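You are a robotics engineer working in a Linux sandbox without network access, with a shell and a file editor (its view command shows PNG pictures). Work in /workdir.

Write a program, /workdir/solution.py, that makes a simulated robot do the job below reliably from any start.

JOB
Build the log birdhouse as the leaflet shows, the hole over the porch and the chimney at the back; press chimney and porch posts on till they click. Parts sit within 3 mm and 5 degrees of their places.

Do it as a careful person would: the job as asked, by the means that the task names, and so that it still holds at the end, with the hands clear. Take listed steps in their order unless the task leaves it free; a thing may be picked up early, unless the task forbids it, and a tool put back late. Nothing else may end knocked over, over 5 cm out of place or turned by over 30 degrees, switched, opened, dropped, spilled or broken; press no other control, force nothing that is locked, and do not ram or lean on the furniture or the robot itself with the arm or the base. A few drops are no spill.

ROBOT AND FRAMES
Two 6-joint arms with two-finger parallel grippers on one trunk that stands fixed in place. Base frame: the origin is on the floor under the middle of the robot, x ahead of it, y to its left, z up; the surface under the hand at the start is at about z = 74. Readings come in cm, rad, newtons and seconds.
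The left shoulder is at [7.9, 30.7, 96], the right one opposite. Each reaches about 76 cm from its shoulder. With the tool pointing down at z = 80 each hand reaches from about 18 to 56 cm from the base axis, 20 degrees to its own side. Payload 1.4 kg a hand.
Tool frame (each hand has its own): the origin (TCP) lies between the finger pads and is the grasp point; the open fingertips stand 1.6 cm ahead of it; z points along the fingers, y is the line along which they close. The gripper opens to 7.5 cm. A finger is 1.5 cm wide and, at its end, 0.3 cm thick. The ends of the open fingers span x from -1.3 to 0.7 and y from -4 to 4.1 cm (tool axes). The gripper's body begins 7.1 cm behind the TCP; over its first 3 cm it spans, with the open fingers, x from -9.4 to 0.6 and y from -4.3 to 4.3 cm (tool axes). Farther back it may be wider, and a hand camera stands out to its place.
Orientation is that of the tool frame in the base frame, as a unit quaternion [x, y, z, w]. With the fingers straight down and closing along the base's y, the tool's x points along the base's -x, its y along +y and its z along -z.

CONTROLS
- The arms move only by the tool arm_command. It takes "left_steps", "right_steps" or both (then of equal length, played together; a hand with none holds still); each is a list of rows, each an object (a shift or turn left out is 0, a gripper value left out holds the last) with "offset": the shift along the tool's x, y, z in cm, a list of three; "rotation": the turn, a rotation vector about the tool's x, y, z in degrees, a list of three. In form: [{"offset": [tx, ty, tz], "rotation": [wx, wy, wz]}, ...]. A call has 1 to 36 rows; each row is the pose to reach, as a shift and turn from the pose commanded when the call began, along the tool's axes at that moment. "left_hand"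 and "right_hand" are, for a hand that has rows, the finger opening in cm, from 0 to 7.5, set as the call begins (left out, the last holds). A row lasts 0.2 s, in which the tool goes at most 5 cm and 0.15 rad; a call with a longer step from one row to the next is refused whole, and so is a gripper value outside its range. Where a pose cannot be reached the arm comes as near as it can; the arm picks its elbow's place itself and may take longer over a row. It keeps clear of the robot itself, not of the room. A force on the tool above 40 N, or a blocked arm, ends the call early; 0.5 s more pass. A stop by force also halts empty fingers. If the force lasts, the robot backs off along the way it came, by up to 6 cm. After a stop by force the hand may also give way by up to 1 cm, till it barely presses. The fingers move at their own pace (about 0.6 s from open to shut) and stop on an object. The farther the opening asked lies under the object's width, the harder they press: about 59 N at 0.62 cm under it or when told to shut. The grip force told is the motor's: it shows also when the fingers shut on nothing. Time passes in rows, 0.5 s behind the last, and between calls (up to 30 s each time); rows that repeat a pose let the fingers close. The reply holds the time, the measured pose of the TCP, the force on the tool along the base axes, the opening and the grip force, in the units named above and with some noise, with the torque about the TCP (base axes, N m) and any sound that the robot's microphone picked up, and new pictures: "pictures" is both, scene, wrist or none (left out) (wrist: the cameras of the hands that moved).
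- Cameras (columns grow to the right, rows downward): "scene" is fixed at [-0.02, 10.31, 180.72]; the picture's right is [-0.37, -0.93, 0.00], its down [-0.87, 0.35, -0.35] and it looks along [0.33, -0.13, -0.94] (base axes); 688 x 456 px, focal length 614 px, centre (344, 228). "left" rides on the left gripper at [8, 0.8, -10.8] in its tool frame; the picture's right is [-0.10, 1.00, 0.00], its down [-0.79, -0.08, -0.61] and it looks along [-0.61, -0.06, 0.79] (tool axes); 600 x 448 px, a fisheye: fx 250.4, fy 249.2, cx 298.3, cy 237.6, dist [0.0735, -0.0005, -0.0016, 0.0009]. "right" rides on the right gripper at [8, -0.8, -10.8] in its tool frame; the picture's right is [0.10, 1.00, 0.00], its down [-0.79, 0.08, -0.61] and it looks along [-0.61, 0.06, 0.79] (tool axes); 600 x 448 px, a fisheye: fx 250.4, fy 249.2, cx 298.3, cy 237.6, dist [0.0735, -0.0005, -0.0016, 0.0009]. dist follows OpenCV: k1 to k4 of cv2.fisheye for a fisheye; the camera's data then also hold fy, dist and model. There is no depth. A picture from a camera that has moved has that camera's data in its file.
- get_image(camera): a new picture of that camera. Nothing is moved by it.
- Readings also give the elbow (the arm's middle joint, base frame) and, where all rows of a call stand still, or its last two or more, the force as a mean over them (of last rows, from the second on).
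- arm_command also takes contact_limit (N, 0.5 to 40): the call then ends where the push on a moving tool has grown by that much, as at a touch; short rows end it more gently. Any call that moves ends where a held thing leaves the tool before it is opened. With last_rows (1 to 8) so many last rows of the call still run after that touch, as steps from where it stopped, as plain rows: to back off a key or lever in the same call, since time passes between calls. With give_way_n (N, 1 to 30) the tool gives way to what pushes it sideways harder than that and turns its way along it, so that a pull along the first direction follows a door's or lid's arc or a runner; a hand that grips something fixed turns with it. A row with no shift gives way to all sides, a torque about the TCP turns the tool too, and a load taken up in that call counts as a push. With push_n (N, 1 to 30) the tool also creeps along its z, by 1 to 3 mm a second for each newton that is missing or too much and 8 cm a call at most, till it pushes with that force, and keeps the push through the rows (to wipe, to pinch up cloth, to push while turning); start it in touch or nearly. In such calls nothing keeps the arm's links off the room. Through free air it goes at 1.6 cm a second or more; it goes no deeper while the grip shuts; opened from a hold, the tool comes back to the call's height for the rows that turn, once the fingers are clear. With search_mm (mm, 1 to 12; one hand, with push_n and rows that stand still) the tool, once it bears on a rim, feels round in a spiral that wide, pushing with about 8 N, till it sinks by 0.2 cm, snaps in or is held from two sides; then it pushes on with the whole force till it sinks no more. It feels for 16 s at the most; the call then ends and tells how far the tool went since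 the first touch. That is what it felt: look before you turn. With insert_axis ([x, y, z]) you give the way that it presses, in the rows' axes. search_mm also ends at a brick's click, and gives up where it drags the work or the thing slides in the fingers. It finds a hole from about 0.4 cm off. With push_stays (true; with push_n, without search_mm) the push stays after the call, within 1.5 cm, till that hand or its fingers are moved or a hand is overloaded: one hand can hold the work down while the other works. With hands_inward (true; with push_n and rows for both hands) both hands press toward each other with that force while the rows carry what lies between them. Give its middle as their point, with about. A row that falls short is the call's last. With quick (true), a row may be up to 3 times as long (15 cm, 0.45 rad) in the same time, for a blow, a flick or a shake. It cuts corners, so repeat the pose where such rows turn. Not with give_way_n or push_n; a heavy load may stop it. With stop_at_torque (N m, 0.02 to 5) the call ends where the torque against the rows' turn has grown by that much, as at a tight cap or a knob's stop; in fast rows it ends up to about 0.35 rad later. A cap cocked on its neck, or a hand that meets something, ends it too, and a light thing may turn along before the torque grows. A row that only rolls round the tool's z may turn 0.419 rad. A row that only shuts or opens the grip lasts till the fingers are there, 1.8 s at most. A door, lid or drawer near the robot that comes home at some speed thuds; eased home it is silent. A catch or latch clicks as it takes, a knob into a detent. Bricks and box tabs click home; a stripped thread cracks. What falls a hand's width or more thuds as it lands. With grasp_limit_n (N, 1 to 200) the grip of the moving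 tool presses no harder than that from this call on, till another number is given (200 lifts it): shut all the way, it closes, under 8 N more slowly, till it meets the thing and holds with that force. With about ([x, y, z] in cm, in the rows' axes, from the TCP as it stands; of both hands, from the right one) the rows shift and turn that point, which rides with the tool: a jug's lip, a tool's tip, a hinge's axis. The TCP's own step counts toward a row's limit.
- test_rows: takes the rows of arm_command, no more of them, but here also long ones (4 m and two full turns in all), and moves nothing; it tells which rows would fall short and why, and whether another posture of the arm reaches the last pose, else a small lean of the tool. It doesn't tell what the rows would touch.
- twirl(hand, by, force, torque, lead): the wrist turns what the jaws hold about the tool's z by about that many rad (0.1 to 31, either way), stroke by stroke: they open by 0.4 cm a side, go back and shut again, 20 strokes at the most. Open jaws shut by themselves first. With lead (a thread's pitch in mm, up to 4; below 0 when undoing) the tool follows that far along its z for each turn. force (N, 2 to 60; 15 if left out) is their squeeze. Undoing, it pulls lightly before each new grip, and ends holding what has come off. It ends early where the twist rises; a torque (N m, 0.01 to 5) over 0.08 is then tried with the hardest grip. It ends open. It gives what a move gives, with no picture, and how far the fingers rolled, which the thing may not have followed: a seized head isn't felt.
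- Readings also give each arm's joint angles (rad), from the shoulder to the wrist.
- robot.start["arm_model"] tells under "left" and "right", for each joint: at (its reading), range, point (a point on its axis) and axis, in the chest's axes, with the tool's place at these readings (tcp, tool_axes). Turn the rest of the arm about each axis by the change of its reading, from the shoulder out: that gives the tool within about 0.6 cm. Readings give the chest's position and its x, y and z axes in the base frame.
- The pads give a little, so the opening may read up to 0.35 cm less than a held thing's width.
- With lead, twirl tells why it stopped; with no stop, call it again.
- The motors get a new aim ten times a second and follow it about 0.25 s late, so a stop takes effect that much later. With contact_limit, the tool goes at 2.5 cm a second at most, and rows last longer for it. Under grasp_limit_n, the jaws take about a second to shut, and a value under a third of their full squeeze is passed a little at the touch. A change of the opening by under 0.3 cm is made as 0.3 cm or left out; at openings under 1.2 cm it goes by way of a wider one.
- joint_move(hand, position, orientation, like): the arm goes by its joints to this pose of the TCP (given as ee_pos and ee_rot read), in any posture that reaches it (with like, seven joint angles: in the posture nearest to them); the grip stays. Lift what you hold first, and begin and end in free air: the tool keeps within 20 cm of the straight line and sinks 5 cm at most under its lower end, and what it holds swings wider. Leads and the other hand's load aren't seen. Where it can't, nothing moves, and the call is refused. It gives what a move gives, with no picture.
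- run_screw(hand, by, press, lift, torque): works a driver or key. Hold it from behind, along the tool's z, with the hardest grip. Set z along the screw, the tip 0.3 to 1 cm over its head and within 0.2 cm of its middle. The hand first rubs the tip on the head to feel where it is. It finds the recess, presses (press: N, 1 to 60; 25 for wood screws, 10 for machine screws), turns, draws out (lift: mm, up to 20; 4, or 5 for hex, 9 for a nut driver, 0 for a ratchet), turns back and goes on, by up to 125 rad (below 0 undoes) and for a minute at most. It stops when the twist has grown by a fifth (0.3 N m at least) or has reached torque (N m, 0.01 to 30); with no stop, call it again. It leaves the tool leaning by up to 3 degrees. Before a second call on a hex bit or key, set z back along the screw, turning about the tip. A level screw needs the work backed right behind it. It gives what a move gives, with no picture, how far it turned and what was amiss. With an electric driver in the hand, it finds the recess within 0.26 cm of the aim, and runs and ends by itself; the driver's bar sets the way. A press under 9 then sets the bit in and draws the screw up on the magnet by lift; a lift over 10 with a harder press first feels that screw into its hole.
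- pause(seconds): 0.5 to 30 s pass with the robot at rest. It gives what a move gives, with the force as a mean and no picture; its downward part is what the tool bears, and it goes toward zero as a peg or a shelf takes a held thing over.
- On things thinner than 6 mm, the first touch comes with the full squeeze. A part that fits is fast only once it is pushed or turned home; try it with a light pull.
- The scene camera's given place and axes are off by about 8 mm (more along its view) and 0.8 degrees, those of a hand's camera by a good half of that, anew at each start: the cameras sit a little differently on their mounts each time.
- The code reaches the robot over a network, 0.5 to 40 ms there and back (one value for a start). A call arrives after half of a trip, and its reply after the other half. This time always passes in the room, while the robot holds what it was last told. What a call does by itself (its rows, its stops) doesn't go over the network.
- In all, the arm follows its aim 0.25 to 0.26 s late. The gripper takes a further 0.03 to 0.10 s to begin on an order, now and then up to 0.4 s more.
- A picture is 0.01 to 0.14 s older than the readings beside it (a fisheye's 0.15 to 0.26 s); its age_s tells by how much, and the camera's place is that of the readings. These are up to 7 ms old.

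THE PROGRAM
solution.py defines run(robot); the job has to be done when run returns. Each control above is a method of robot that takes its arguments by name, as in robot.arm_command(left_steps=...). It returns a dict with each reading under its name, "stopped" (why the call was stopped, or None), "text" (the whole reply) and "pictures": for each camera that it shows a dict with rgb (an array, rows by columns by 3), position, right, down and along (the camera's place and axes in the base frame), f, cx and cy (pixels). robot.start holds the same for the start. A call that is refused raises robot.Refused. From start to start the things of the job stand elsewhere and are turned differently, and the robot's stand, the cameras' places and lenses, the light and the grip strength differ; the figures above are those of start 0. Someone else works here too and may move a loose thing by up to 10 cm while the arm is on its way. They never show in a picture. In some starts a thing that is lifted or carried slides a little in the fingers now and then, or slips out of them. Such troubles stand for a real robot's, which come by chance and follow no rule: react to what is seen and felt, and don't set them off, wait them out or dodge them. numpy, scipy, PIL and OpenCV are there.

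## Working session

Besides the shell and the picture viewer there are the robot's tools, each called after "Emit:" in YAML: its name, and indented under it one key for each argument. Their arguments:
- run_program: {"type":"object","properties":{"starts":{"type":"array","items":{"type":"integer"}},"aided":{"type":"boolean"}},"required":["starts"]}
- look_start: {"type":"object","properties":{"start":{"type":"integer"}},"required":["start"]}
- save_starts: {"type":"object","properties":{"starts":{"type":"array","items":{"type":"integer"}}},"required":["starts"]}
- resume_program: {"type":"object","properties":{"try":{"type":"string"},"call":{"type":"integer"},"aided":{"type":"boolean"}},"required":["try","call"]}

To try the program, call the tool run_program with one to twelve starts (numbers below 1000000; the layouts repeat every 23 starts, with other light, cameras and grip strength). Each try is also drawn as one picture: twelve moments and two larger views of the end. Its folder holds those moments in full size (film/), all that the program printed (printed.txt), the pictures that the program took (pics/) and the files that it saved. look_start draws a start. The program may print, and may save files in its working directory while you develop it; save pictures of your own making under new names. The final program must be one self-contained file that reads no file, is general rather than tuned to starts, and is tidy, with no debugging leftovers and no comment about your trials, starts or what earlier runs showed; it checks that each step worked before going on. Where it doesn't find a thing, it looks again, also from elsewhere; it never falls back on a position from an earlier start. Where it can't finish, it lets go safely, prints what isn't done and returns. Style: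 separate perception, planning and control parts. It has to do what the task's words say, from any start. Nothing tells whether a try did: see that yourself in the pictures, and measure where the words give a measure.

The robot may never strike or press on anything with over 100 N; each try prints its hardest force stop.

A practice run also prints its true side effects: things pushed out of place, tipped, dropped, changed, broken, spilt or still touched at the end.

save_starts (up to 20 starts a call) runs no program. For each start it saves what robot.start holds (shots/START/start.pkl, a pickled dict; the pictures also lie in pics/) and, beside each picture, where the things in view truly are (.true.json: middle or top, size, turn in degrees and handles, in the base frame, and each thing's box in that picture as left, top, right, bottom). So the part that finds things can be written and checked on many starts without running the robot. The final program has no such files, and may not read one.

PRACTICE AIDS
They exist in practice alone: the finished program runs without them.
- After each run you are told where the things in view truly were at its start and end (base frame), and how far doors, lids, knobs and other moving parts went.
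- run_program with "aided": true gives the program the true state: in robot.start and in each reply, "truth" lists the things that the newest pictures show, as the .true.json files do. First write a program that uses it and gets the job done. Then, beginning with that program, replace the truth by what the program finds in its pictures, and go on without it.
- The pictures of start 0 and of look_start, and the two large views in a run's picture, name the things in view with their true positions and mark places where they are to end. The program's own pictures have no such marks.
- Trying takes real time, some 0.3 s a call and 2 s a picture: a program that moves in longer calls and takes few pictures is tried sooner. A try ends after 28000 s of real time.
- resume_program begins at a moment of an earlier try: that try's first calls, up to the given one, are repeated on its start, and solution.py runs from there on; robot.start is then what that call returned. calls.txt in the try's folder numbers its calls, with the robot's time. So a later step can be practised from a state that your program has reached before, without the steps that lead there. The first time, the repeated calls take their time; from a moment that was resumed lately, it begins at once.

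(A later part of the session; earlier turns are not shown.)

```bash
cd /workdir && cat src/20_kit.py src/30_robot.py
```

```text
# =============================================================================
# The kit: the parts' shapes, and their places as the leaflet shows them
# =============================================================================

TABLE = 74.0
PLATE = 1.5                     # thickness of the floor
HOUSE_Y = 2.4                   # middle of the walls on the floor; the porch is toward -y
DOWEL_X, DOWEL_Y, DOWEL_TOP = 5.5, 4.2, 10.8
NOTCH = 1.1
PORCH_PEGS = [(side * 5.05, -7.75) for side in (1, -1)]
WARM, GREEN, BRIGHT, SOLID = range(4)
HALF_TURN = spin(Z, np.pi)


def log_pieces(axis, half_length, hole, lowest=-1.0):
    """A notched log along an axis; a sill is one cut off at its middle."""
    def cut(profile):
        return [(u, max(v, lowest)) for u, v in profile]
    body = cut([(s * u, t * v) for s in (1, -1) for t in (1, -1) for u, v in ((1, 0.58), (0.55, 1))])
    waist = cut([(s, t * 0.45) for s in (1, -1) for t in (1, -1)])
    pieces = [prism(body, axis, NOTCH - hole, hole - NOTCH)]
    for end in (1, -1):
        pieces += [prism(waist, axis, end * (hole - NOTCH), end * (hole + NOTCH)),
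                   prism(body, axis, end * (hole + NOTCH), end * half_length)]
    return pieces


def log_shape(half_length, hole):
    rims = [((end * hole, 0, up * 0.45), (0, 0, up), 0.34) for end in (1, -1) for up in (1, -1)]
    return Shape(log_pieces(X, half_length, hole), rims)


def floor_shape():
    pieces = [block(-8.5, 8.5, -9.6, 9.6, 0, PLATE)]
    for x in (DOWEL_X, -DOWEL_X):
        pieces += [p + (x, HOUSE_Y, PLATE) for p in log_pieces(Y, 6.5, DOWEL_Y, lowest=-0.05)]
        pieces += [turned([(0.3, PLATE + 0.4), (0.3, 10.48), (0.15, DOWEL_TOP)], (x, HOUSE_Y + y))
                   for y in (DOWEL_Y, -DOWEL_Y)]
    pieces += [turned([(0.3, PLATE - 0.1), (0.3, PLATE + 0.8), (0.2, PLATE + 1.0)], peg) for peg in PORCH_PEGS]
    return Shape(pieces)


def gable_shape():
    return Shape([prism([(-7.8, 0), (7.8, 0), (7.8, 0.85), (0, 7.34), (-7.8, 0.85)], Y, -0.8, 0.8)])


def roof_shape():
    pieces = [prism([(0, 8.6), (0, 7.9), (s * 9.3, 0), (s * 9.65, 0.45)], Y, -7.6, 7.6) for s in (1, -1)]
    pieces += [block(-0.8, 0.8, -7.6, 7.6, 7.9, 9.7), turned([(0.3, 9.6), (0.3, 10.7)], (0, 3.8))]
    return Shape(pieces)


def chimney_shape():
    return Shape([block(-1.2, 1.2, -1.2, 1.2, 0, 3.2)], step=0.15)


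def post_shape():
    return Shape([turned([(0.9, 0), (0.9, 3.2)], sides=8), turned([(0.65, 3.6), (0.65, 4.5)], sides=8)], step=0.15)


class Kind:
    """One sort of part. Rests are groups of poses on the table that look alike from afar."""

    def __init__(self, name, count, shape, colour, rests, symmetries=(np.eye(4),), outline=None):
        self.name, self.count, self.shape, self.colour, self.rests = name, count, shape, colour, rests
        self.symmetries = np.array(symmetries)
        self.hull = Shape([shape.corners if outline is None else outline], step=0.6)


def quarter_turns(rest, count=4):
    return [spin(Z, k * 2 * np.pi / count) @ rest for k in range(count)]


def lying(shape):
    """The shape on its side, its z along the table's x."""
    return shift(-shape.middle[Z], 0, shape.high[X]) @ spin(Y, np.pi / 2)


LONG_SHAPE, SHORT_SHAPE, FLOOR_SHAPE = log_shape(7.8, DOWEL_X), log_shape(6.5, DOWEL_Y), floor_shape()
CHIMNEY_SHAPE, POST_SHAPE = chimney_shape(), post_shape()
LOG_RESTS = [[shift(z=1)]]
LOG_FLIPS = [np.eye(4)] + [spin(axis, np.pi) for axis in (X, Y, Z)]
FLOOR = Kind("floor", 1, FLOOR_SHAPE, WARM, [quarter_turns(pose())], outline=FLOOR_SHAPE.pieces[0])
LONG_PLAIN = Kind("long plain log", 6, LONG_SHAPE, WARM, LOG_RESTS, LOG_FLIPS)
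LONG_GREEN = Kind("long green log", 2, LONG_SHAPE, GREEN, LOG_RESTS, LOG_FLIPS)
SHORT_PLAIN = Kind("short plain log", 4, SHORT_SHAPE, WARM, LOG_RESTS, LOG_FLIPS)
SHORT_GREEN = Kind("short green log", 2, SHORT_SHAPE, GREEN, LOG_RESTS, LOG_FLIPS)
GABLE = Kind("gable", 2, gable_shape(), WARM, [[pose()]], quarter_turns(pose(), 2))
ROOF = Kind("roof", 1, roof_shape(), WARM, [quarter_turns(pose(), 2)])
CHIMNEY = Kind("chimney", 1, CHIMNEY_SHAPE, WARM, [quarter_turns(lying(CHIMNEY_SHAPE))], quarter_turns(pose()))
POST = Kind("porch post", 2, POST_SHAPE, BRIGHT, [quarter_turns(lying(POST_SHAPE), 2)], quarter_turns(pose(), 8))
PARTS = [LONG_PLAIN, LONG_GREEN, SHORT_PLAIN, SHORT_GREEN, GABLE, ROOF, CHIMNEY, POST]


class Thing:
    """A part and where it is."""

    def __init__(self, kind, where):
        self.kind, self.shape, self.pose = kind, kind.shape, where

    @property
    def middle(self):
        return apply(self.pose, self.shape.middle)

    def at(self, where):
        return Thing(self.kind, where)


# =============================================================================
# The robot: kinematics, its errors, and the hand's outline
# =============================================================================

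SIDES = ("left", "right")
POINTING_DOWN = np.diag([-1.0, 1.0, -1.0])
WIDEST = 7.5


def aim(place, yaw=0.0, pitch=0.0, lean=0.0):
    """Tool pose, angles in degrees. The camera looks toward yaw; pitch lowers it."""
    return pose(turn(Z, yaw * DEG) @ turn(X, lean * DEG) @ turn(Y, -pitch * DEG) @ POINTING_DOWN, place)


def read_pose(reply, side):
    return pose(Rotation.from_quat(reply[side + "_ee_rot"]).as_matrix(), reply[side + "_ee_pos"])


class ArmModel:
    """Closed-form kinematics of one arm, and how its true pose differs from the readings.

    Joints: swing, shoulder, elbow, wrist lean, side lean, roll. The errors are
    joint offsets, the camera's mount, the base's place and tilt, and the
    joints' sag per N m; calibration fills them in.
    """

    OFFSETS, MOUNT, BASE, TILT, SAG = slice(0, 6), slice(6, 12), slice(12, 15), slice(15, 17), slice(17, 21)
    EXPECTED = np.r_[np.zeros(15), 0.0, -0.7, 0.0, 0.04, 0.58, 0.65] * DEG
    SPREAD = np.r_[[2 * DEG] * 6, 0.25, 0.25, 0.5, [0.4 * DEG] * 3, [0.5] * 3, [0.8 * DEG] * 2,
                   np.array([0.1, 0.1, 0.5, 0.5]) * DEG]
    MASSES = np.array([1.0, 1.0, 0.6, 0.7])

    def __init__(self, start, side):
        data, joints = start["arm_model"][side], [0, 1, 3, 4, 5, 6]
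        chest = np.array(start["chest position"], float)
        points, axes = np.array(data["point"])[joints] + chest, np.array(data["axis"])[joints]
        tool = pose(Rotation.from_matrix(np.array(data["tool_axes"]).T).as_matrix(), data["tcp"] + chest)
        wrist = points[4] + axes[4] * ((points[5] - points[4]) @ axes[4])
        self.side, self.outward = side, 1 if side == "left" else -1
        self.base = np.r_[points[0, :2], points[1, 2]]
        self.links = np.r_[norm(points[1, :2] - points[0, :2]), norm(np.diff([*points[1:4], wrist], axis=0))]
        self.wrist = apply(inverse(tool), wrist)
        angles = self.solve(tool)[0]
        sense = np.sign((self.chain(angles)[2] * axes).sum(1))
        travel = np.array(data["range"])[joints] - np.array(data["at"])[joints, None]
        self.lowest, self.highest = np.sort(angles[:, None] + sense[:, None] * travel, axis=1).T
        self.errors = self.EXPECTED.copy()
        self.given_mount = inverse(read_pose(start, side)) @ camera_pose(start["pictures"][side])

    def solve(self, tools):
        """Joint angles of tool poses, and how many cm the arm could still stretch."""
        offset, upper, fore, last = self.links
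        R = tools[..., :3, :3]
        wrist = tools[..., :3, 3] + R @ self.wrist - self.base
        swing = np.arctan2(wrist[..., 1], wrist[..., 0])
        local = turn(Z, -swing) @ R @ POINTING_DOWN
        side = np.arcsin(np.clip(-local[..., 1, 2], -1, 1))
        lean = np.arctan2(-local[..., 0, 2], local[..., 2, 2])
        roll = np.arctan2(local[..., 1, 0], local[..., 1, 1])
        out, up = norm(wrist[..., :2]) - offset - last * np.sin(lean), wrist[..., 2] + last * np.cos(lean)
        span = np.hypot(out, up)
        bend = np.arccos(np.clip((span ** 2 - upper ** 2 - fore ** 2) / (2 * upper * fore), -1, 1))
        rise = np.arctan2(up, out) + np.arctan2(fore * np.sin(bend), upper + fore * np.cos(bend))
        return np.stack([swing, rise, bend, lean - rise + bend, side, roll], -1), upper + fore - span

    def chain(self, angles):
        """Tool poses, and a point on and the direction of each joint's axis."""
        swing, rise, bend, tip, side, roll = np.moveaxis(np.asarray(angles, float), -1, 0)
        plane, lean = turn(Z, swing), tip + rise - bend
        points = [self.base + 0 * plane[..., X]]
        for length, slope in zip(self.links, (0 * rise, rise, rise - bend, lean - np.pi / 2)):
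            step = np.cos(slope)[..., None] * plane[..., X] + np.sin(slope)[..., None] * plane[..., Z]
            points.append(points[-1] + length * step)
        leaned = plane @ turn(Y, -lean)
        R = leaned @ turn(X, side) @ turn(Z, roll) @ POINTING_DOWN
        axes = [plane[..., Z], -plane[..., Y], plane[..., Y], -plane[..., Y], leaned[..., X], -R[..., Z]]
        return pose(R, points[-1] - R @ self.wrist), np.stack(points + points[-1:], -2), np.stack(axes, -2)

    def _deflection(self, angles, errors):
        tools, points, axes = self.chain(angles)
        centres = np.stack([points[..., 1:3, :].mean(-2), points[..., 2:4, :].mean(-2), points[..., 4, :],
                            apply(tools, np.array([self.wrist[0], 0, -10.0]))], -2)
        levers = centres[..., None, :, :] - points[..., 1:5, None, :]
        torques = (np.cross(levers, (0, 0, -0.0981)) * axes[..., 1:5, None, :]).sum(-1)
        deflection = np.zeros_like(angles) + errors[self.OFFSETS]
        deflection[..., 1:5] += (torques * np.triu(np.tile(self.MASSES, (4, 1)))).sum(-1) * errors[self.SAG]
        return deflection

    def _stand(self, errors):
        tilt = from_twist(np.r_[errors[self.BASE], errors[self.TILT], 0])
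        return pose(p=self.base) @ tilt @ pose(p=-self.base)

    def true_pose(self, read, errors=None):
        errors = self.errors if errors is None else errors
        angles = self.solve(read)[0]
        return self._stand(errors) @ self.chain(angles + self._deflection(angles, errors))[0]

    def angles_for(self, tools):
        """Joint angles to command for true tool poses, and the room left to their limits in rad."""
        true, stretch = self.solve(inverse(self._stand(self.errors)) @ tools)
        angles = true - self._deflection(true - self.errors[self.OFFSETS], self.errors)
        room = np.minimum(angles - self.lowest, self.highest - angles).min(-1)
        return angles, np.minimum(room, (stretch - 0.3) / 8)

    def mount_error(self, errors=None):
        return from_twist((self.errors if errors is None else errors)[self.MOUNT])

    def mount(self):
        return self.given_mount @ self.mount_error()


def camera_pose(picture):
    axes = np.array([picture["right"], picture["down"], picture["along"]]).T
    return pose(Rotation.from_matrix(axes).as_matrix(), picture["position"])


# Finger outlines as (x, distance outward from the pad, z) in the tool frame.
FINGER_BACK = np.array([(0.57, 0.24, 1.6), (0.585, 0.755, -1.31), (0.61, 2.27, -5.0), (0.62, 2.35, -7.1)])
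FINGER_SLANT = np.array([(-0.37, 0.0, 1.6), (-2.32, 0.035, -0.6), (-6.38, 0.35, -5.0), (-8.3, 0.5, -7.1)])
FINGER_END = np.array([(0.57, 0.0, 1.41), (0.57, 0.24, 1.41)])
PALM = block(-9.4, 0.7, -4.4, 4.4, -10.1, -6.3)


def finger_section(z):
    """Near x, far x and thickness of a finger at a depth z."""
    def along(outline, column):
        return np.interp(-z, -outline[:, Z], outline[:, column])
    return along(FINGER_BACK, X), along(FINGER_SLANT, X), along(FINGER_BACK, Y)


def on_fingers(points, opening):
    """Points of one finger, put on both."""
    points = np.array(points, float) + (0, opening / 2, 0)
    return points, points * (1, -1, 1)


def hand_pieces(opening):
    """Convex pieces of the hand as its own camera sees it."""
    pieces = [PALM, turned([(3.4, -18), (3.4, -10)], (-4.4, 0))]
    for depths in zip(FINGER_BACK[:-1, Z], FINGER_BACK[1:, Z]):
        sections = [(z, *finger_section(z)) for z in depths]
        corners = [(x, out, z) for z, near, far, thick in sections for x in (near, far) for out in (0, thick)]
        pieces += on_fingers(corners, opening)
    return pieces


def finger_edges(opening):
    """Sample points and directions of the finger edges that stand out against the room."""
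    lines = [(*FINGER_BACK[0:2], 8), (*FINGER_BACK[1:3], 12), (*FINGER_SLANT[0:2], 6), (*FINGER_END, 2),
             (FINGER_SLANT[1], FINGER_SLANT[1:3].mean(0), 7)]
    points = np.vstack([a + np.outer((np.arange(n) + 0.7) / (n + 0.4), b - a) for a, b, n in lines])
    tangents = np.vstack([np.tile(unit(b - a), (n, 1)) for a, b, n in lines])
    return np.vstack(on_fingers(points, opening)), np.vstack(on_fingers(tangents, 0))


def hand_balls(opening, camera):
    """Balls (x, y, z, radius) that fill the hand; camera is its pose in the tool frame."""
    balls, z = [], 1.48
    while z > -6.5:
        near, far, thick = finger_section(z)
        radius, step = thick / 2, max(0.4, 0.6 * thick)
        for x in np.linspace(near - radius, far + radius, int((near - far) / step) + 1):
            balls += [(*centre, radius) for centre in on_fingers((x, radius, z), opening)]
        z -= step
    balls += [(x, y, -7.6, 1.0) for x in np.linspace(-8.5, -0.3, 8) for y in np.linspace(-3.5, 3.5, 7)]
    balls += [(x, y, -9.6, 1.8) for x in np.linspace(-7.8, -1.0, 4) for y in (-2.7, 0, 2.7)]
    balls += [(-4.4, 0, z, radius) for z, radius in ((-12.5, 4.0), (-15, 4.2), (-17.5, 4.5))]
    balls += [(x, camera[Y, 3], -11.5, 1.1) for x in (1.5, 3, 4.5, 6)]
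    balls += [(*apply(camera, np.array([0, 0, depth])), 2.0) for depth in (-0.8, -2.2)]
    return np.array(balls)
```

```bash
cd /workdir && cat src/40_perception.py
```

```text
# =============================================================================
# Perception: pictures, edge fits, finding parts, and calibration
# =============================================================================

def ramp(value, low, high):
    return np.clip((value - low) / (high - low), 0, 1)


def sample(image, pixels, how=cv2.INTER_LINEAR):
    """Image values at a 2-D array of pixel positions; zero outside."""
    return cv2.remap(image, np.ascontiguousarray(pixels, np.float32), None, how)


class View:
    """A fisheye picture of a wrist camera, with the pose of the camera and its hand."""

    def __init__(self, model, reply, picture):
        self.model, self.opening = model, reply[model.side + "_width"]
        self.read = read_pose(reply, model.side)
        self.given_mount = inverse(self.read) @ camera_pose(picture)
        self.focal = np.array([picture["f"], picture["fy"]])
        self.centre = np.array([picture["cx"], picture["cy"]]) - 0.5
        self.distortion = np.r_[np.array(picture["dist"])[::-1], 1]
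        self.rgb = picture["rgb"]
        red, green, blue = np.moveaxis(self.rgb.astype(np.float32), 2, 0)
        tones = np.dstack([(red + green + blue) / 3, red - blue, 1.5 * green - 0.75 * (red + blue)])
        self.tones = cv2.GaussianBlur(tones, (0, 0), 0.6)
        self.wobble = np.zeros(6)
        self._colours = None
        self.place()
        self.open = self._open_pixels()

    def camera_for(self, errors):
        return self.model.true_pose(self.read, errors) @ self.given_mount @ self.model.mount_error(errors)

    def place(self):
        self.camera = self.camera_for(self.model.errors) @ from_twist(self.wobble)
        self.tool = self.camera @ inverse(self.given_mount @ self.model.mount_error())
        self.eye = self.camera[:3, 3]

    def pixels_of(self, local):
        """Pixel positions of points in the camera's frame."""
        across = np.hypot(local[..., X], local[..., Y]) + 1e-9
        angle = np.arctan2(across, local[..., Z])
        scale = angle * np.polyval(self.distortion, angle * angle) / across
        return local[..., :2] * scale[..., None] * self.focal + self.centre

    def project(self, points):
        return self.pixels_of((points - self.eye) @ self.camera[:3, :3])

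    def _open_pixels(self):
        """Mask of the pixels inside the lens that the hand does not cover."""
        mask = np.zeros(self.rgb.shape[:2], np.uint8)
        cv2.circle(mask, tuple(int(c) for c in self.centre), 296, 1, -1)
        for piece in hand_pieces(self.opening):
            points = (piece[:, None] + piece[None]).reshape(-1, 3) / 2
            outline = cv2.convexHull(self.project(apply(self.tool, points)).round().astype(np.int32))
            cv2.fillConvexPoly(mask, outline, 0)
        return cv2.erode(mask, np.ones((7, 7)), borderValue=0).astype(np.float32)

    def shows(self, points):
        """Which points fall on open pixels."""
        if not len(points):
            return np.zeros(0, bool)
        return sample(self.open, self.project(points)[None], cv2.INTER_NEAREST)[0] > 0

    @property
    def colours(self):
        """How warm, green, bright and unlike the table each pixel is, from 0 to 1."""
        if self._colours is None:
            self._colours = self._classify()
        return self._colours

    def _classify(self):
        smooth = cv2.GaussianBlur(self.rgb.astype(np.float32), (0, 0), 0.8)
        red, green, blue = np.moveaxis(np.log(smooth + 15) - 0.6 * np.log(268 - smooth), 2, 0)
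        tint = np.dstack([red - blue, green - (red + blue) / 2, (red + green + blue) / 3])
        spots = np.array(list(itertools.product(np.arange(30, 62), np.arange(-45, 46), [TABLE])))
        spots = spots[self.shows(spots)]
        seen = sample(tint, self.project(spots)[None])[0] if len(spots) > 50 else tint[self.open > 0]
        table = np.median(seen[seen[:, 0] <= np.median(seen[:, 0])], axis=0)
        tint[..., 2] -= table[2]
        tint[..., :2] -= table[:2] * np.exp(0.5 * np.minimum(tint[..., 2:], 0))
        bare = (np.abs(tint) < (0.22, 0.08, 0.5)).all(2) * self.open
        local = cv2.resize(np.dstack([tint * bare[..., None], bare]), None, fx=0.25, fy=0.25,
                           interpolation=cv2.INTER_AREA)
        local = cv2.resize(cv2.GaussianBlur(local, (0, 0), 6), self.open.shape[::-1])
        warmth, greenness, light = np.moveaxis(tint - local[..., :3] / (local[..., 3:] + 0.02), 2, 0)
        green = ramp(greenness - 0.3 * np.maximum(warmth, 0), 0.12, 0.24) * (1 - ramp(light, 0.9, 1.3))
        warm, bright = ramp(warmth, 0.18, 0.34), ramp(light, 0.2, 0.45)
        solid = np.maximum.reduce([warm, green, bright])
        return np.dstack([np.maximum(warm, bright) * (1 - green), green, bright * (1 - ramp(warmth, 0.3, 0.6)),
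                          solid]).astype(np.float32)

    def hidden(self, points, things, own=None):
        """Which points lie behind any of the things."""
        hidden = np.zeros(len(points), bool)
        for thing in things:
            into, rest = inverse(thing.pose), np.flatnonzero(~hidden)
            grow, short = (-0.01, 0.05) if thing is own else (0.04, 0.3)
            hidden[rest] = thing.shape.hides(apply(into, self.eye), apply(into, points[rest]), grow, short)
        return hidden


class Edges:
    """Model edge points of one rigid body that a view should show, and where it shows them."""

    def __init__(self, view, points, tangents):
        self.view, self.points, self.tangents = view, points, tangents

    @classmethod
    def of(cls, view, body, others):
        """The edges of a body, which is a list of things; the first one gives the frame."""
        points, tangents = [], []
        for thing in body:
            shape = thing.shape
            toward = unit(apply(inverse(thing.pose), view.eye) - shape.points)
            facing = np.sort([(toward * shape.left).sum(1), (toward * shape.right).sum(1)], axis=0)
            keep = np.flatnonzero((facing[1] > 0) & ((facing[0] <= 0) | shape.sharp & (facing[0] > 0.25)))
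            keep = keep[view.shows(apply(thing.pose, shape.points[keep]))]
            keep = keep[~view.hidden(apply(thing.pose, shape.points[keep]), list(body) + list(others), thing)]
            local = inverse(body[0].pose) @ thing.pose
            points.append(apply(local, shape.points[keep]))
            tangents.append(shape.tangents[keep] @ local[:3, :3].T)
        return cls(view, np.vstack(points), np.vstack(tangents))

    def search(self, relative, reach):
        """Finds the picture's edge near each point, for the body at a pose in the camera's frame."""
        expected = self.view.pixels_of(apply(relative, self.points))
        along = unit(self.view.pixels_of(apply(relative, self.points + 0.01 * self.tangents)) - expected)
        self.normals = along[:, ::-1] * (-1, 1)
        offsets = np.arange(-reach - 1.5, reach + 1.6, 0.5)
        slope = self._slopes(expected, along, offsets)
        before, here, after = slope[:, :-2], slope[:, 1:-1], slope[:, 2:]
        merit = here * (here >= before) * (here > after) * np.exp(-0.5 * (offsets[2:-2] / (0.62 * reach)) ** 2)
        best = np.arange(len(merit)), merit.argmax(1)
        bend = np.minimum(before[best] - 2 * here[best] + after[best], -1e-3)
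        found = offsets[2:-2][best[1]] + np.clip(0.25 * (before[best] - after[best]) / bend, -0.5, 0.5)
        self.pixels = expected + found[:, None] * self.normals
        self.strength = np.where(merit[best] > 0, here[best], 0)

    def _slopes(self, pixels, along, offsets):
        lines = pixels[:, None] + offsets[:, None] * self.normals[:, None]
        profile = sum(sample(self.view.tones, lines + side * along[:, None], cv2.INTER_CUBIC)
                      for side in (-1.2, 0, 1.2)) / 3
        return norm(profile[:, 2:] - profile[:, :-2])

    def misses(self, relative):
        return ((self.pixels - self.view.pixels_of(apply(relative, self.points))) * self.normals).sum(1)

    def equations(self, relative, tolerance):
        """Normal equations for a twist of the body, with far misses weighted down."""
        miss = self.misses(relative)
        slopes = np.stack([miss - self.misses(relative @ pose(p=1e-3 * axis)) for axis in np.eye(3)], 1) * 1e3
        jacobian = np.c_[slopes, np.cross(self.points, slopes)]
        weight = 0.8 * ramp(self.strength, 3, 25) ** 2 / (1 + (miss / tolerance) ** 2) ** 2
        return jacobian.T * weight @ jacobian, jacobian.T @ (weight * miss)

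    def agreement(self, relative):
        """From 0 to 1 for each point: how surely the picture has an edge there."""
        return ramp(self.strength, 4, 12) * (1 - ramp(np.abs(self.misses(relative)), 0.7, 1.5))


class Outline(Edges):
    """Edges that are only sought where a large convex thing ends and the table begins."""

    def _slopes(self, pixels, along, offsets):
        outward = np.sign(((pixels - (pixels.min(0) + pixels.max(0)) / 2) * self.normals).sum(1))[:, None]

        def solid(distances):
            return np.mean([sample(self.view.colours, pixels[:, None] + (offsets[1:-1] + d * outward)[..., None]
                                   * self.normals[:, None])[..., SOLID] for d in distances], axis=0)

        return 40 * np.maximum(solid((-1, -3, -6, -10, -15)) - solid((1, 2, 3)) - 0.4, 0)


COARSE, MEDIUM, FINE = (10, 7, 5, 3, 2, 2), (5, 3, 2, 2), (3, 2, 2)
ON_TABLE = np.array([1.0, 1.0, 0.08, 0.15 * DEG, 0.15 * DEG, 10 * DEG])
FREE = np.array([1.0, 1.0, 1.0, 3 * DEG, 3 * DEG, 5 * DEG])
WOBBLE = np.array([0.04] * 3 + [0.07 * DEG] * 3)


class Fit:
    """Moves a body from its given pose till its edges lie on those of the views.

    The spread tells how far it may be off, along and about the given axes.
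    The support is the share of its expected edges that the pictures confirm.
    While that is poor, the fit starts again from poses near its best one.
    """

    def __init__(self, views, body, others=(), spread=ON_TABLE, reaches=MEDIUM, axes=np.eye(3), restarts=0,
                 finder=Edges):
        self.start = body[0].pose
        into_axes = adjoint(pose(axes.T @ self.start[:3, :3]))
        self.prior = into_axes.T / spread ** 2 @ into_axes
        self.edges = [e for e in (finder.of(view, body, others) for view in views) if len(e.points) >= 8]
        self.count = sum(len(edges.points) for edges in self.edges)
        best = self._descend(self.start, reaches)
        kicks = np.random.default_rng(0).normal(size=(restarts, 6)) * spread * 0.4
        for kick in kicks @ np.linalg.inv(into_axes).T:
            if best[0] > 0.8:
                break
            best = max(best, self._descend(best[1] @ from_twist(kick), MEDIUM), key=lambda result: result[0])
        self.support, self.pose = self._descend(best[1], (2,)) if restarts else best

    def _descend(self, start, reaches):
        self.pose = start
        for reach in reaches:
            for edges in self.edges:
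                edges.search(self.relative(edges), reach)
            for _ in range(2):
                stiffness, pull = self.prior, -self.prior @ to_twist(inverse(self.start) @ self.pose)
                for edges in self.edges:
                    matrix, vector = self._equations(edges, 0.4 * reach, shaky=len(self.edges) > 1)
                    stiffness, pull = stiffness + matrix, pull + vector
                self.pose = self.pose @ from_twist(np.linalg.solve(stiffness, pull))
        return sum(e.agreement(self.relative(e)).sum() for e in self.edges) / (self.count + 5), self.pose

    def relative(self, edges):
        return inverse(edges.view.camera) @ self.pose

    def _equations(self, edges, tolerance, shaky):
        matrix, vector = edges.equations(self.relative(edges), tolerance)
        if not shaky:
            return matrix, vector
        carry = adjoint(inverse(self.relative(edges)))
        soften = np.linalg.inv(np.eye(6) + matrix @ (carry * WOBBLE ** 2) @ carry.T)
        return soften @ matrix, soften @ vector


def best_views(views, thing, others, count):
    """The views that show a thing largest and most fully."""
    probes = apply(thing.pose, thing.kind.hull.points[::3])
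    probes += 0.15 * (thing.middle - probes)
    rated = []
    for view in views:
        shown = view.shows(probes)
        if shown.mean() > 0.3:
            shown[shown] = ~view.hidden(probes[shown], others)
            offset = view.eye - thing.middle
            rated.append((shown.mean() ** 2 * (0.3 + unit(offset)[Z]) / norm(offset) ** 2, view))
    return [view for merit, view in sorted(rated, key=lambda r: -r[0])[:count] if merit > 0]


def colour_share(views, thing, others=()):
    """How much of what the views show at a thing's place has its colour."""
    probes = apply(thing.pose, thing.kind.hull.points)
    probes += 0.3 * (probes.mean(0) - probes)
    values = [np.zeros(1)]
    for view in views:
        shown = probes[view.shows(probes)]
        shown = shown[~view.hidden(shown, others)]
        if len(shown):
            values.append(sample(view.colours, view.project(shown)[None])[0, :, thing.kind.colour])
    return np.concatenate(values).mean()


class Map:
    """What the views show at a few heights over the table, as seen from above."""

    CELL, HEIGHTS = 0.4, (1.0, 3.5, 6.0)

    def __init__(self, views, others=(), low=(12, -64), high=(80, 60), heights=HEIGHTS):
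        xs, ys = (np.arange(a, b, self.CELL) for a, b in zip(low, high))
        self.cells = np.stack(np.meshgrid(xs, ys, indexing="ij"), -1)
        self.heights = heights
        masks = [self._mask(view, others) for view in views]
        self.layers = [self._layer(views, masks, TABLE + height) for height in heights]

    @staticmethod
    def _mask(view, others):
        mask = view.open.copy()
        for piece in (apply(thing.pose, p) for thing in others for p in thing.shape.pieces):
            if apply(inverse(view.camera), piece)[:, Z].min() > 0:
                cv2.fillConvexPoly(mask, cv2.convexHull(view.project(piece).round().astype(np.int32)), 0)
        return mask

    def _layer(self, views, masks, z):
        points = np.insert(self.cells, Z, z, axis=-1)
        total, weights = 0.7e-3, 1e-3
        for view, mask in zip(views, masks):
            pixels, offset = view.project(points), view.eye - points
            weight = (sample(mask, pixels) * (30 / norm(offset)) ** 2 * unit(offset)[..., Z] ** 2)[..., None]
            total, weights = total + weight * sample(view.colours, pixels), weights + weight
        return ramp(total / weights, 0.45, 0.92).astype(np.float32)

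    def candidates(self, kind, rest):
        """Yields the matches (score, pose on the table) of a kind in a resting pose, best first."""
        reach = int(kind.hull.radius / self.CELL) + 4
        grid = np.stack(np.meshgrid(*[np.arange(-reach, reach + 1) * self.CELL] * 2, indexing="ij"), -1)
        yaws = np.arange(0, np.pi, (15 if kind.hull.radius < 4 else 6) * DEG)
        scores = np.array([self._match(kind, spin(Z, yaw) @ rest, grid) for yaw in yaws])
        best = scores.max(0)
        while True:
            cell = np.unravel_index(best.argmax(), best.shape)
            where = pose(turn(Z, yaws[scores[:, cell[0], cell[1]].argmax()]), np.r_[self.cells[cell], TABLE])
            yield best[cell], where
            best[self.under(Thing(kind, where @ rest), 1.2)] = -1

    def under(self, thing, margin):
        """Mask of the cells that a thing stands on."""
        points = np.insert(self.cells.reshape(-1, 2), Z, TABLE + self.heights[0], axis=1)
        near = thing.kind.hull.distance(apply(inverse(thing.pose), points), margin + 0.1) < margin
        return near.reshape(self.cells.shape[:2])

    def erase(self, thing):
        self.layers[0][self.under(thing, 0.4)] = 0

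    def _match(self, kind, where, grid):
        distances = [kind.hull.distance(apply(inverse(where), np.insert(grid.reshape(-1, 2), Z, z, axis=1)), 3)
                     .reshape(grid.shape[:2]) for z in self.heights]
        inside = [(d < -0.1) / (np.array(distances) < -0.1).sum() for d in distances]
        around = [(d > 0.35) & (distances[0] < 1.1) for d in distances]
        shares = np.array([0.7, 0.2, 0.1][:len(self.heights)])
        score = 0
        for layer, body, ring, share in zip(self.layers, inside, around, shares / shares.sum()):
            for channel, kernel in ((kind.colour, body), (SOLID, -share * ring / ring.sum())):
                if kernel.any():
                    score = score + cv2.filter2D(layer[..., channel], -1, kernel, borderType=cv2.BORDER_CONSTANT)
        return score


def level(thing):
    """The pose of the thing resting on the table that is nearest to its own."""
    rest = max(itertools.chain(*thing.kind.rests), key=lambda r: r[Z, :3] @ thing.pose[Z, :3])
    flat = thing.pose @ inverse(rest)
    yaw = np.arctan2(flat[Y, X] - flat[X, Y], flat[X, X] + flat[Y, Y])
    return pose(turn(Z, yaw), (flat[X, 3], flat[Y, 3], TABLE)) @ rest


def overlap(a, b):
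    """Whether two things would take up the same room."""
    probes = [apply(inverse(q.pose) @ p.pose, (p.kind.hull.points + p.kind.hull.points.mean(0)) / 2)
              for p, q in ((a, b), (b, a))]
    return min(b.kind.hull.distance(probes[0], 1).min(), a.kind.hull.distance(probes[1], 1).min()) < 0


def find_parts(views, wanted, known):
    """Finds loose parts on the table, large ones first; wanted maps kinds to counts.

    Sure matches are taken at once; the others compete for what is still missing.
    """
    chart, found, doubtful = Map(views, known), [], []

    def missing(kind):
        return sum(thing.kind is kind for thing in found) < wanted[kind]

    def is_free(thing):
        return not any(overlap(thing, other) for other in found + list(known))

    for thing in known:
        chart.erase(thing)
    for kind in sorted(wanted, key=lambda k: -k.shape.radius):
        for rests in (r for r in kind.rests if missing(kind)):
            for score, where in itertools.islice(chart.candidates(kind, rests[0]), wanted[kind] + 5):
                if score < 0.3 or not missing(kind):
                    break
                thing = confirm(views, [Thing(kind, where @ rest) for rest in rests], found + list(known))
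                thing.merit = thing.support + 0.5 * score
                if thing.support > 0.8 and score > 0.6 and is_free(thing):
                    found.append(thing)
                    chart.erase(thing)
                elif thing.support > 0.45:
                    doubtful.append(thing)
    for thing in sorted(doubtful, key=lambda t: -t.merit):
        if missing(thing.kind) and is_free(thing):
            found.append(thing)
    return found


def confirm(views, guesses, others):
    """Fits each guess at one thing on the table and returns the best, with its support."""
    chosen = best_views(views, guesses[0], others, 3)
    spread = ON_TABLE * np.r_[0.7, 0.7, 1, 1, 1, 0.7]
    fits = [Fit(chosen, [guess], others, spread, COARSE[1:], restarts=3) for guess in guesses]
    best = max(fits, key=lambda fit: fit.support)
    thing = guesses[0].at(level(guesses[0].at(best.pose)))
    thing.support = best.support if colour_share(chosen, thing, others) > 0.5 else 0
    return thing


def lock_on_floor(view, near, turns):
    """A sure fit of the floor near a pose in a view whose camera may be some degrees off, or None."""
    def fit(start):
        plate = Thing(FLOOR, start)
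        plate.shape = FLOOR.hull
        spread = FREE * (3, 3, 3, 0.7, 0.7, 1)
        start = Fit([view], [plate], spread=spread, reaches=(36, 28, 20, 14, 9, 6), finder=Outline).pose
        start = Fit([view], [Thing(FLOOR, start)], spread=FREE, reaches=COARSE[1:4]).pose
        return Fit([view], [Thing(FLOOR, start)], spread=FREE, restarts=6)

    def starts():
        yield from (near @ rest for rest in turns)
        chart = Map([view], (), near[:2, 3] - 18, near[:2, 3] + 18, heights=(PLATE - 0.3,))
        where = next(chart.candidates(FLOOR, pose()))[1]
        where = min((where @ rest for rest in FLOOR.rests[0]), key=lambda start: gap(start, near)[1])
        yield from (where @ rest for rest in turns)

    return next((f for f in map(fit, starts()) if f.support > 0.72 and f.count > 250), None)


def measure_mount(model, views):
    """Finds the camera's true mount from the fingers; returns the information on it."""
    prior = np.diag(model.SPREAD[model.MOUNT] ** -2)
    fingers = [Edges(view, *finger_edges(view.opening)) for view in views]
    for reach in (14, 10) + COARSE + FINE:
        stiffness, pull = prior, -prior @ model.errors[model.MOUNT]
        for edges in fingers:
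            mount = edges.view.given_mount @ model.mount_error()
            edges.search(inverse(mount), reach)
            matrix, vector = edges.equations(inverse(mount), 0.5 * reach)
            carry = adjoint(mount)
            stiffness, pull = stiffness + carry.T @ matrix @ carry, pull - carry.T @ vector
        model.errors[model.MOUNT] += np.linalg.solve(stiffness, pull)
    return stiffness


class Calibration:
    """Fits the arms' errors and the poses of things on the table to what many views show."""

    def __init__(self, models, mount_information):
        self.models, self.size = list(models), len(ArmModel.SPREAD)
        self.expected = [model.errors.copy() for model in self.models]
        self.priors = [np.diag(ArmModel.SPREAD ** -2) for _ in self.models]
        for prior, information in zip(self.priors, mount_information):
            prior[ArmModel.MOUNT, ArmModel.MOUNT] = information
        self.sightings = []

    def start_on_floor(self, views):
        """Finds the floor with each arm and fits both arms to it. Returns it, or None."""
        floors = {}
        for model in self.models * 2:
            if not floors.get(model):
                hints = [floor.pose for floor in floors.values() if floor]
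                floors[model] = self._lock_on([view for view in views if view.model is model], hints)
        if not all(floors.values()):
            return None
        floor = floors[self.models[0]]
        self.sightings = [(view, floor, *rest) for view, _, *rest in self.sightings]
        self.solve(4)
        for view in views:
            view.place()
        return floor

    def _lock_on(self, views, hints):
        chart, before = Map(views, (), (18, -36), (76, 36), heights=(PLATE - 0.3,)), list(self.sightings)
        for where in hints + [where for _, where in itertools.islice(chart.candidates(FLOOR, pose()), 3)]:
            floor, locked = Thing(FLOOR, where), []
            ranked = best_views(views, floor, (), len(views))
            for view in ranked + ranked:
                if view in locked:
                    continue
                if not locked and view not in ranked[:5]:
                    break
                view.place()
                fit = lock_on_floor(view, floor.pose, FLOOR.rests[0][:1 if locked else 4])
                if fit:
                    if not locked:
                        floor.pose = level(floor.at(fit.pose))
                    locked.append(view)
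                    self.add(floor, fit.edges[0], fit.relative(fit.edges[0]))
                    self.solve(2)
            if len(locked) >= 3:
                return floor
            self.sightings = list(before)
        return None

    def add(self, thing, edges, relative, tolerance=0.8):
        self.sightings.append((edges.view, thing, relative, *edges.equations(relative, tolerance)))

    def refine(self, views, things, reaches):
        """Looks for the things' edges in all views and fits everything to them, again and again."""
        seen = [(thing, Edges.of(view, [thing], [t for t in things if t is not thing]))
                for view in views for thing in things if norm(thing.middle - view.eye) < 48]
        seen = [(thing, edges) for thing, edges in seen if len(edges.points) > 20]
        for reach in reaches:
            self.sightings = []
            for thing, edges in seen:
                relative = inverse(edges.view.camera) @ thing.pose
                edges.search(relative, reach)
                if reach > 2 or edges.agreement(relative).mean() > 0.35:
                    self.add(thing, edges, relative, 0.4 * reach)
            self.solve(1)

    def solve(self, rounds):
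        views = list(dict.fromkeys(s[0] for s in self.sightings))
        things = list(dict.fromkeys(s[1] for s in self.sightings))
        sizes = [self.size] * len(self.models) + [6] * len(views) + [3] * len(things)
        index = dict(zip(self.models + views + things, np.split(np.arange(sum(sizes)), np.cumsum(sizes)[:-1])))
        for _ in range(rounds):
            step = np.linalg.solve(*self._equations(views, things, index, sum(sizes)))
            for model in self.models:
                model.errors += step[index[model]]
            for view in views:
                view.wobble += step[index[view]]
                view.place()
            for thing in things:
                x, y, yaw = step[index[thing]]
                thing.pose = pose(turn(Z, yaw) @ thing.pose[:3, :3], thing.pose[:3, 3] + (x, y, 0))

    def _equations(self, views, things, index, size):
        stiffness, pull = np.eye(size) * 1e-2, np.zeros(size)

        def add(keys, jacobian, matrix, vector):
            where = np.concatenate([index[key] for key in keys])
            stiffness[np.ix_(where, where)] += jacobian.T @ matrix @ jacobian
            pull[where] += jacobian.T @ vector

        for model, prior, expected in zip(self.models, self.priors, self.expected):
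            add([model], np.eye(self.size), prior, prior @ (expected - model.errors))
        slopes = {}
        for view in views:
            weight = np.diag(WOBBLE ** -2) / (1 + ((view.wobble / WOBBLE) ** 2).sum() / 40)
            add([view], np.eye(6), weight, -weight @ view.wobble)
            cameras = np.array([view.camera_for(view.model.errors + 1e-5 * e) for e in np.eye(self.size + 1, self.size)])
            slopes[view] = np.c_[to_twist(inverse(cameras[-1]) @ cameras[:-1]).T * 1e5, np.eye(6)]
        for view, thing, seen, matrix, vector in self.sightings:
            relative = inverse(view.camera) @ thing.pose
            jacobian = np.c_[-adjoint(inverse(relative)) @ slopes[view],
                             adjoint(pose(thing.pose[:3, :3].T))[:, [0, 1, 5]]]
            add([view.model, view, thing], jacobian, matrix, vector - matrix @ to_twist(inverse(seen) @ relative))
        return stiffness, pull
```

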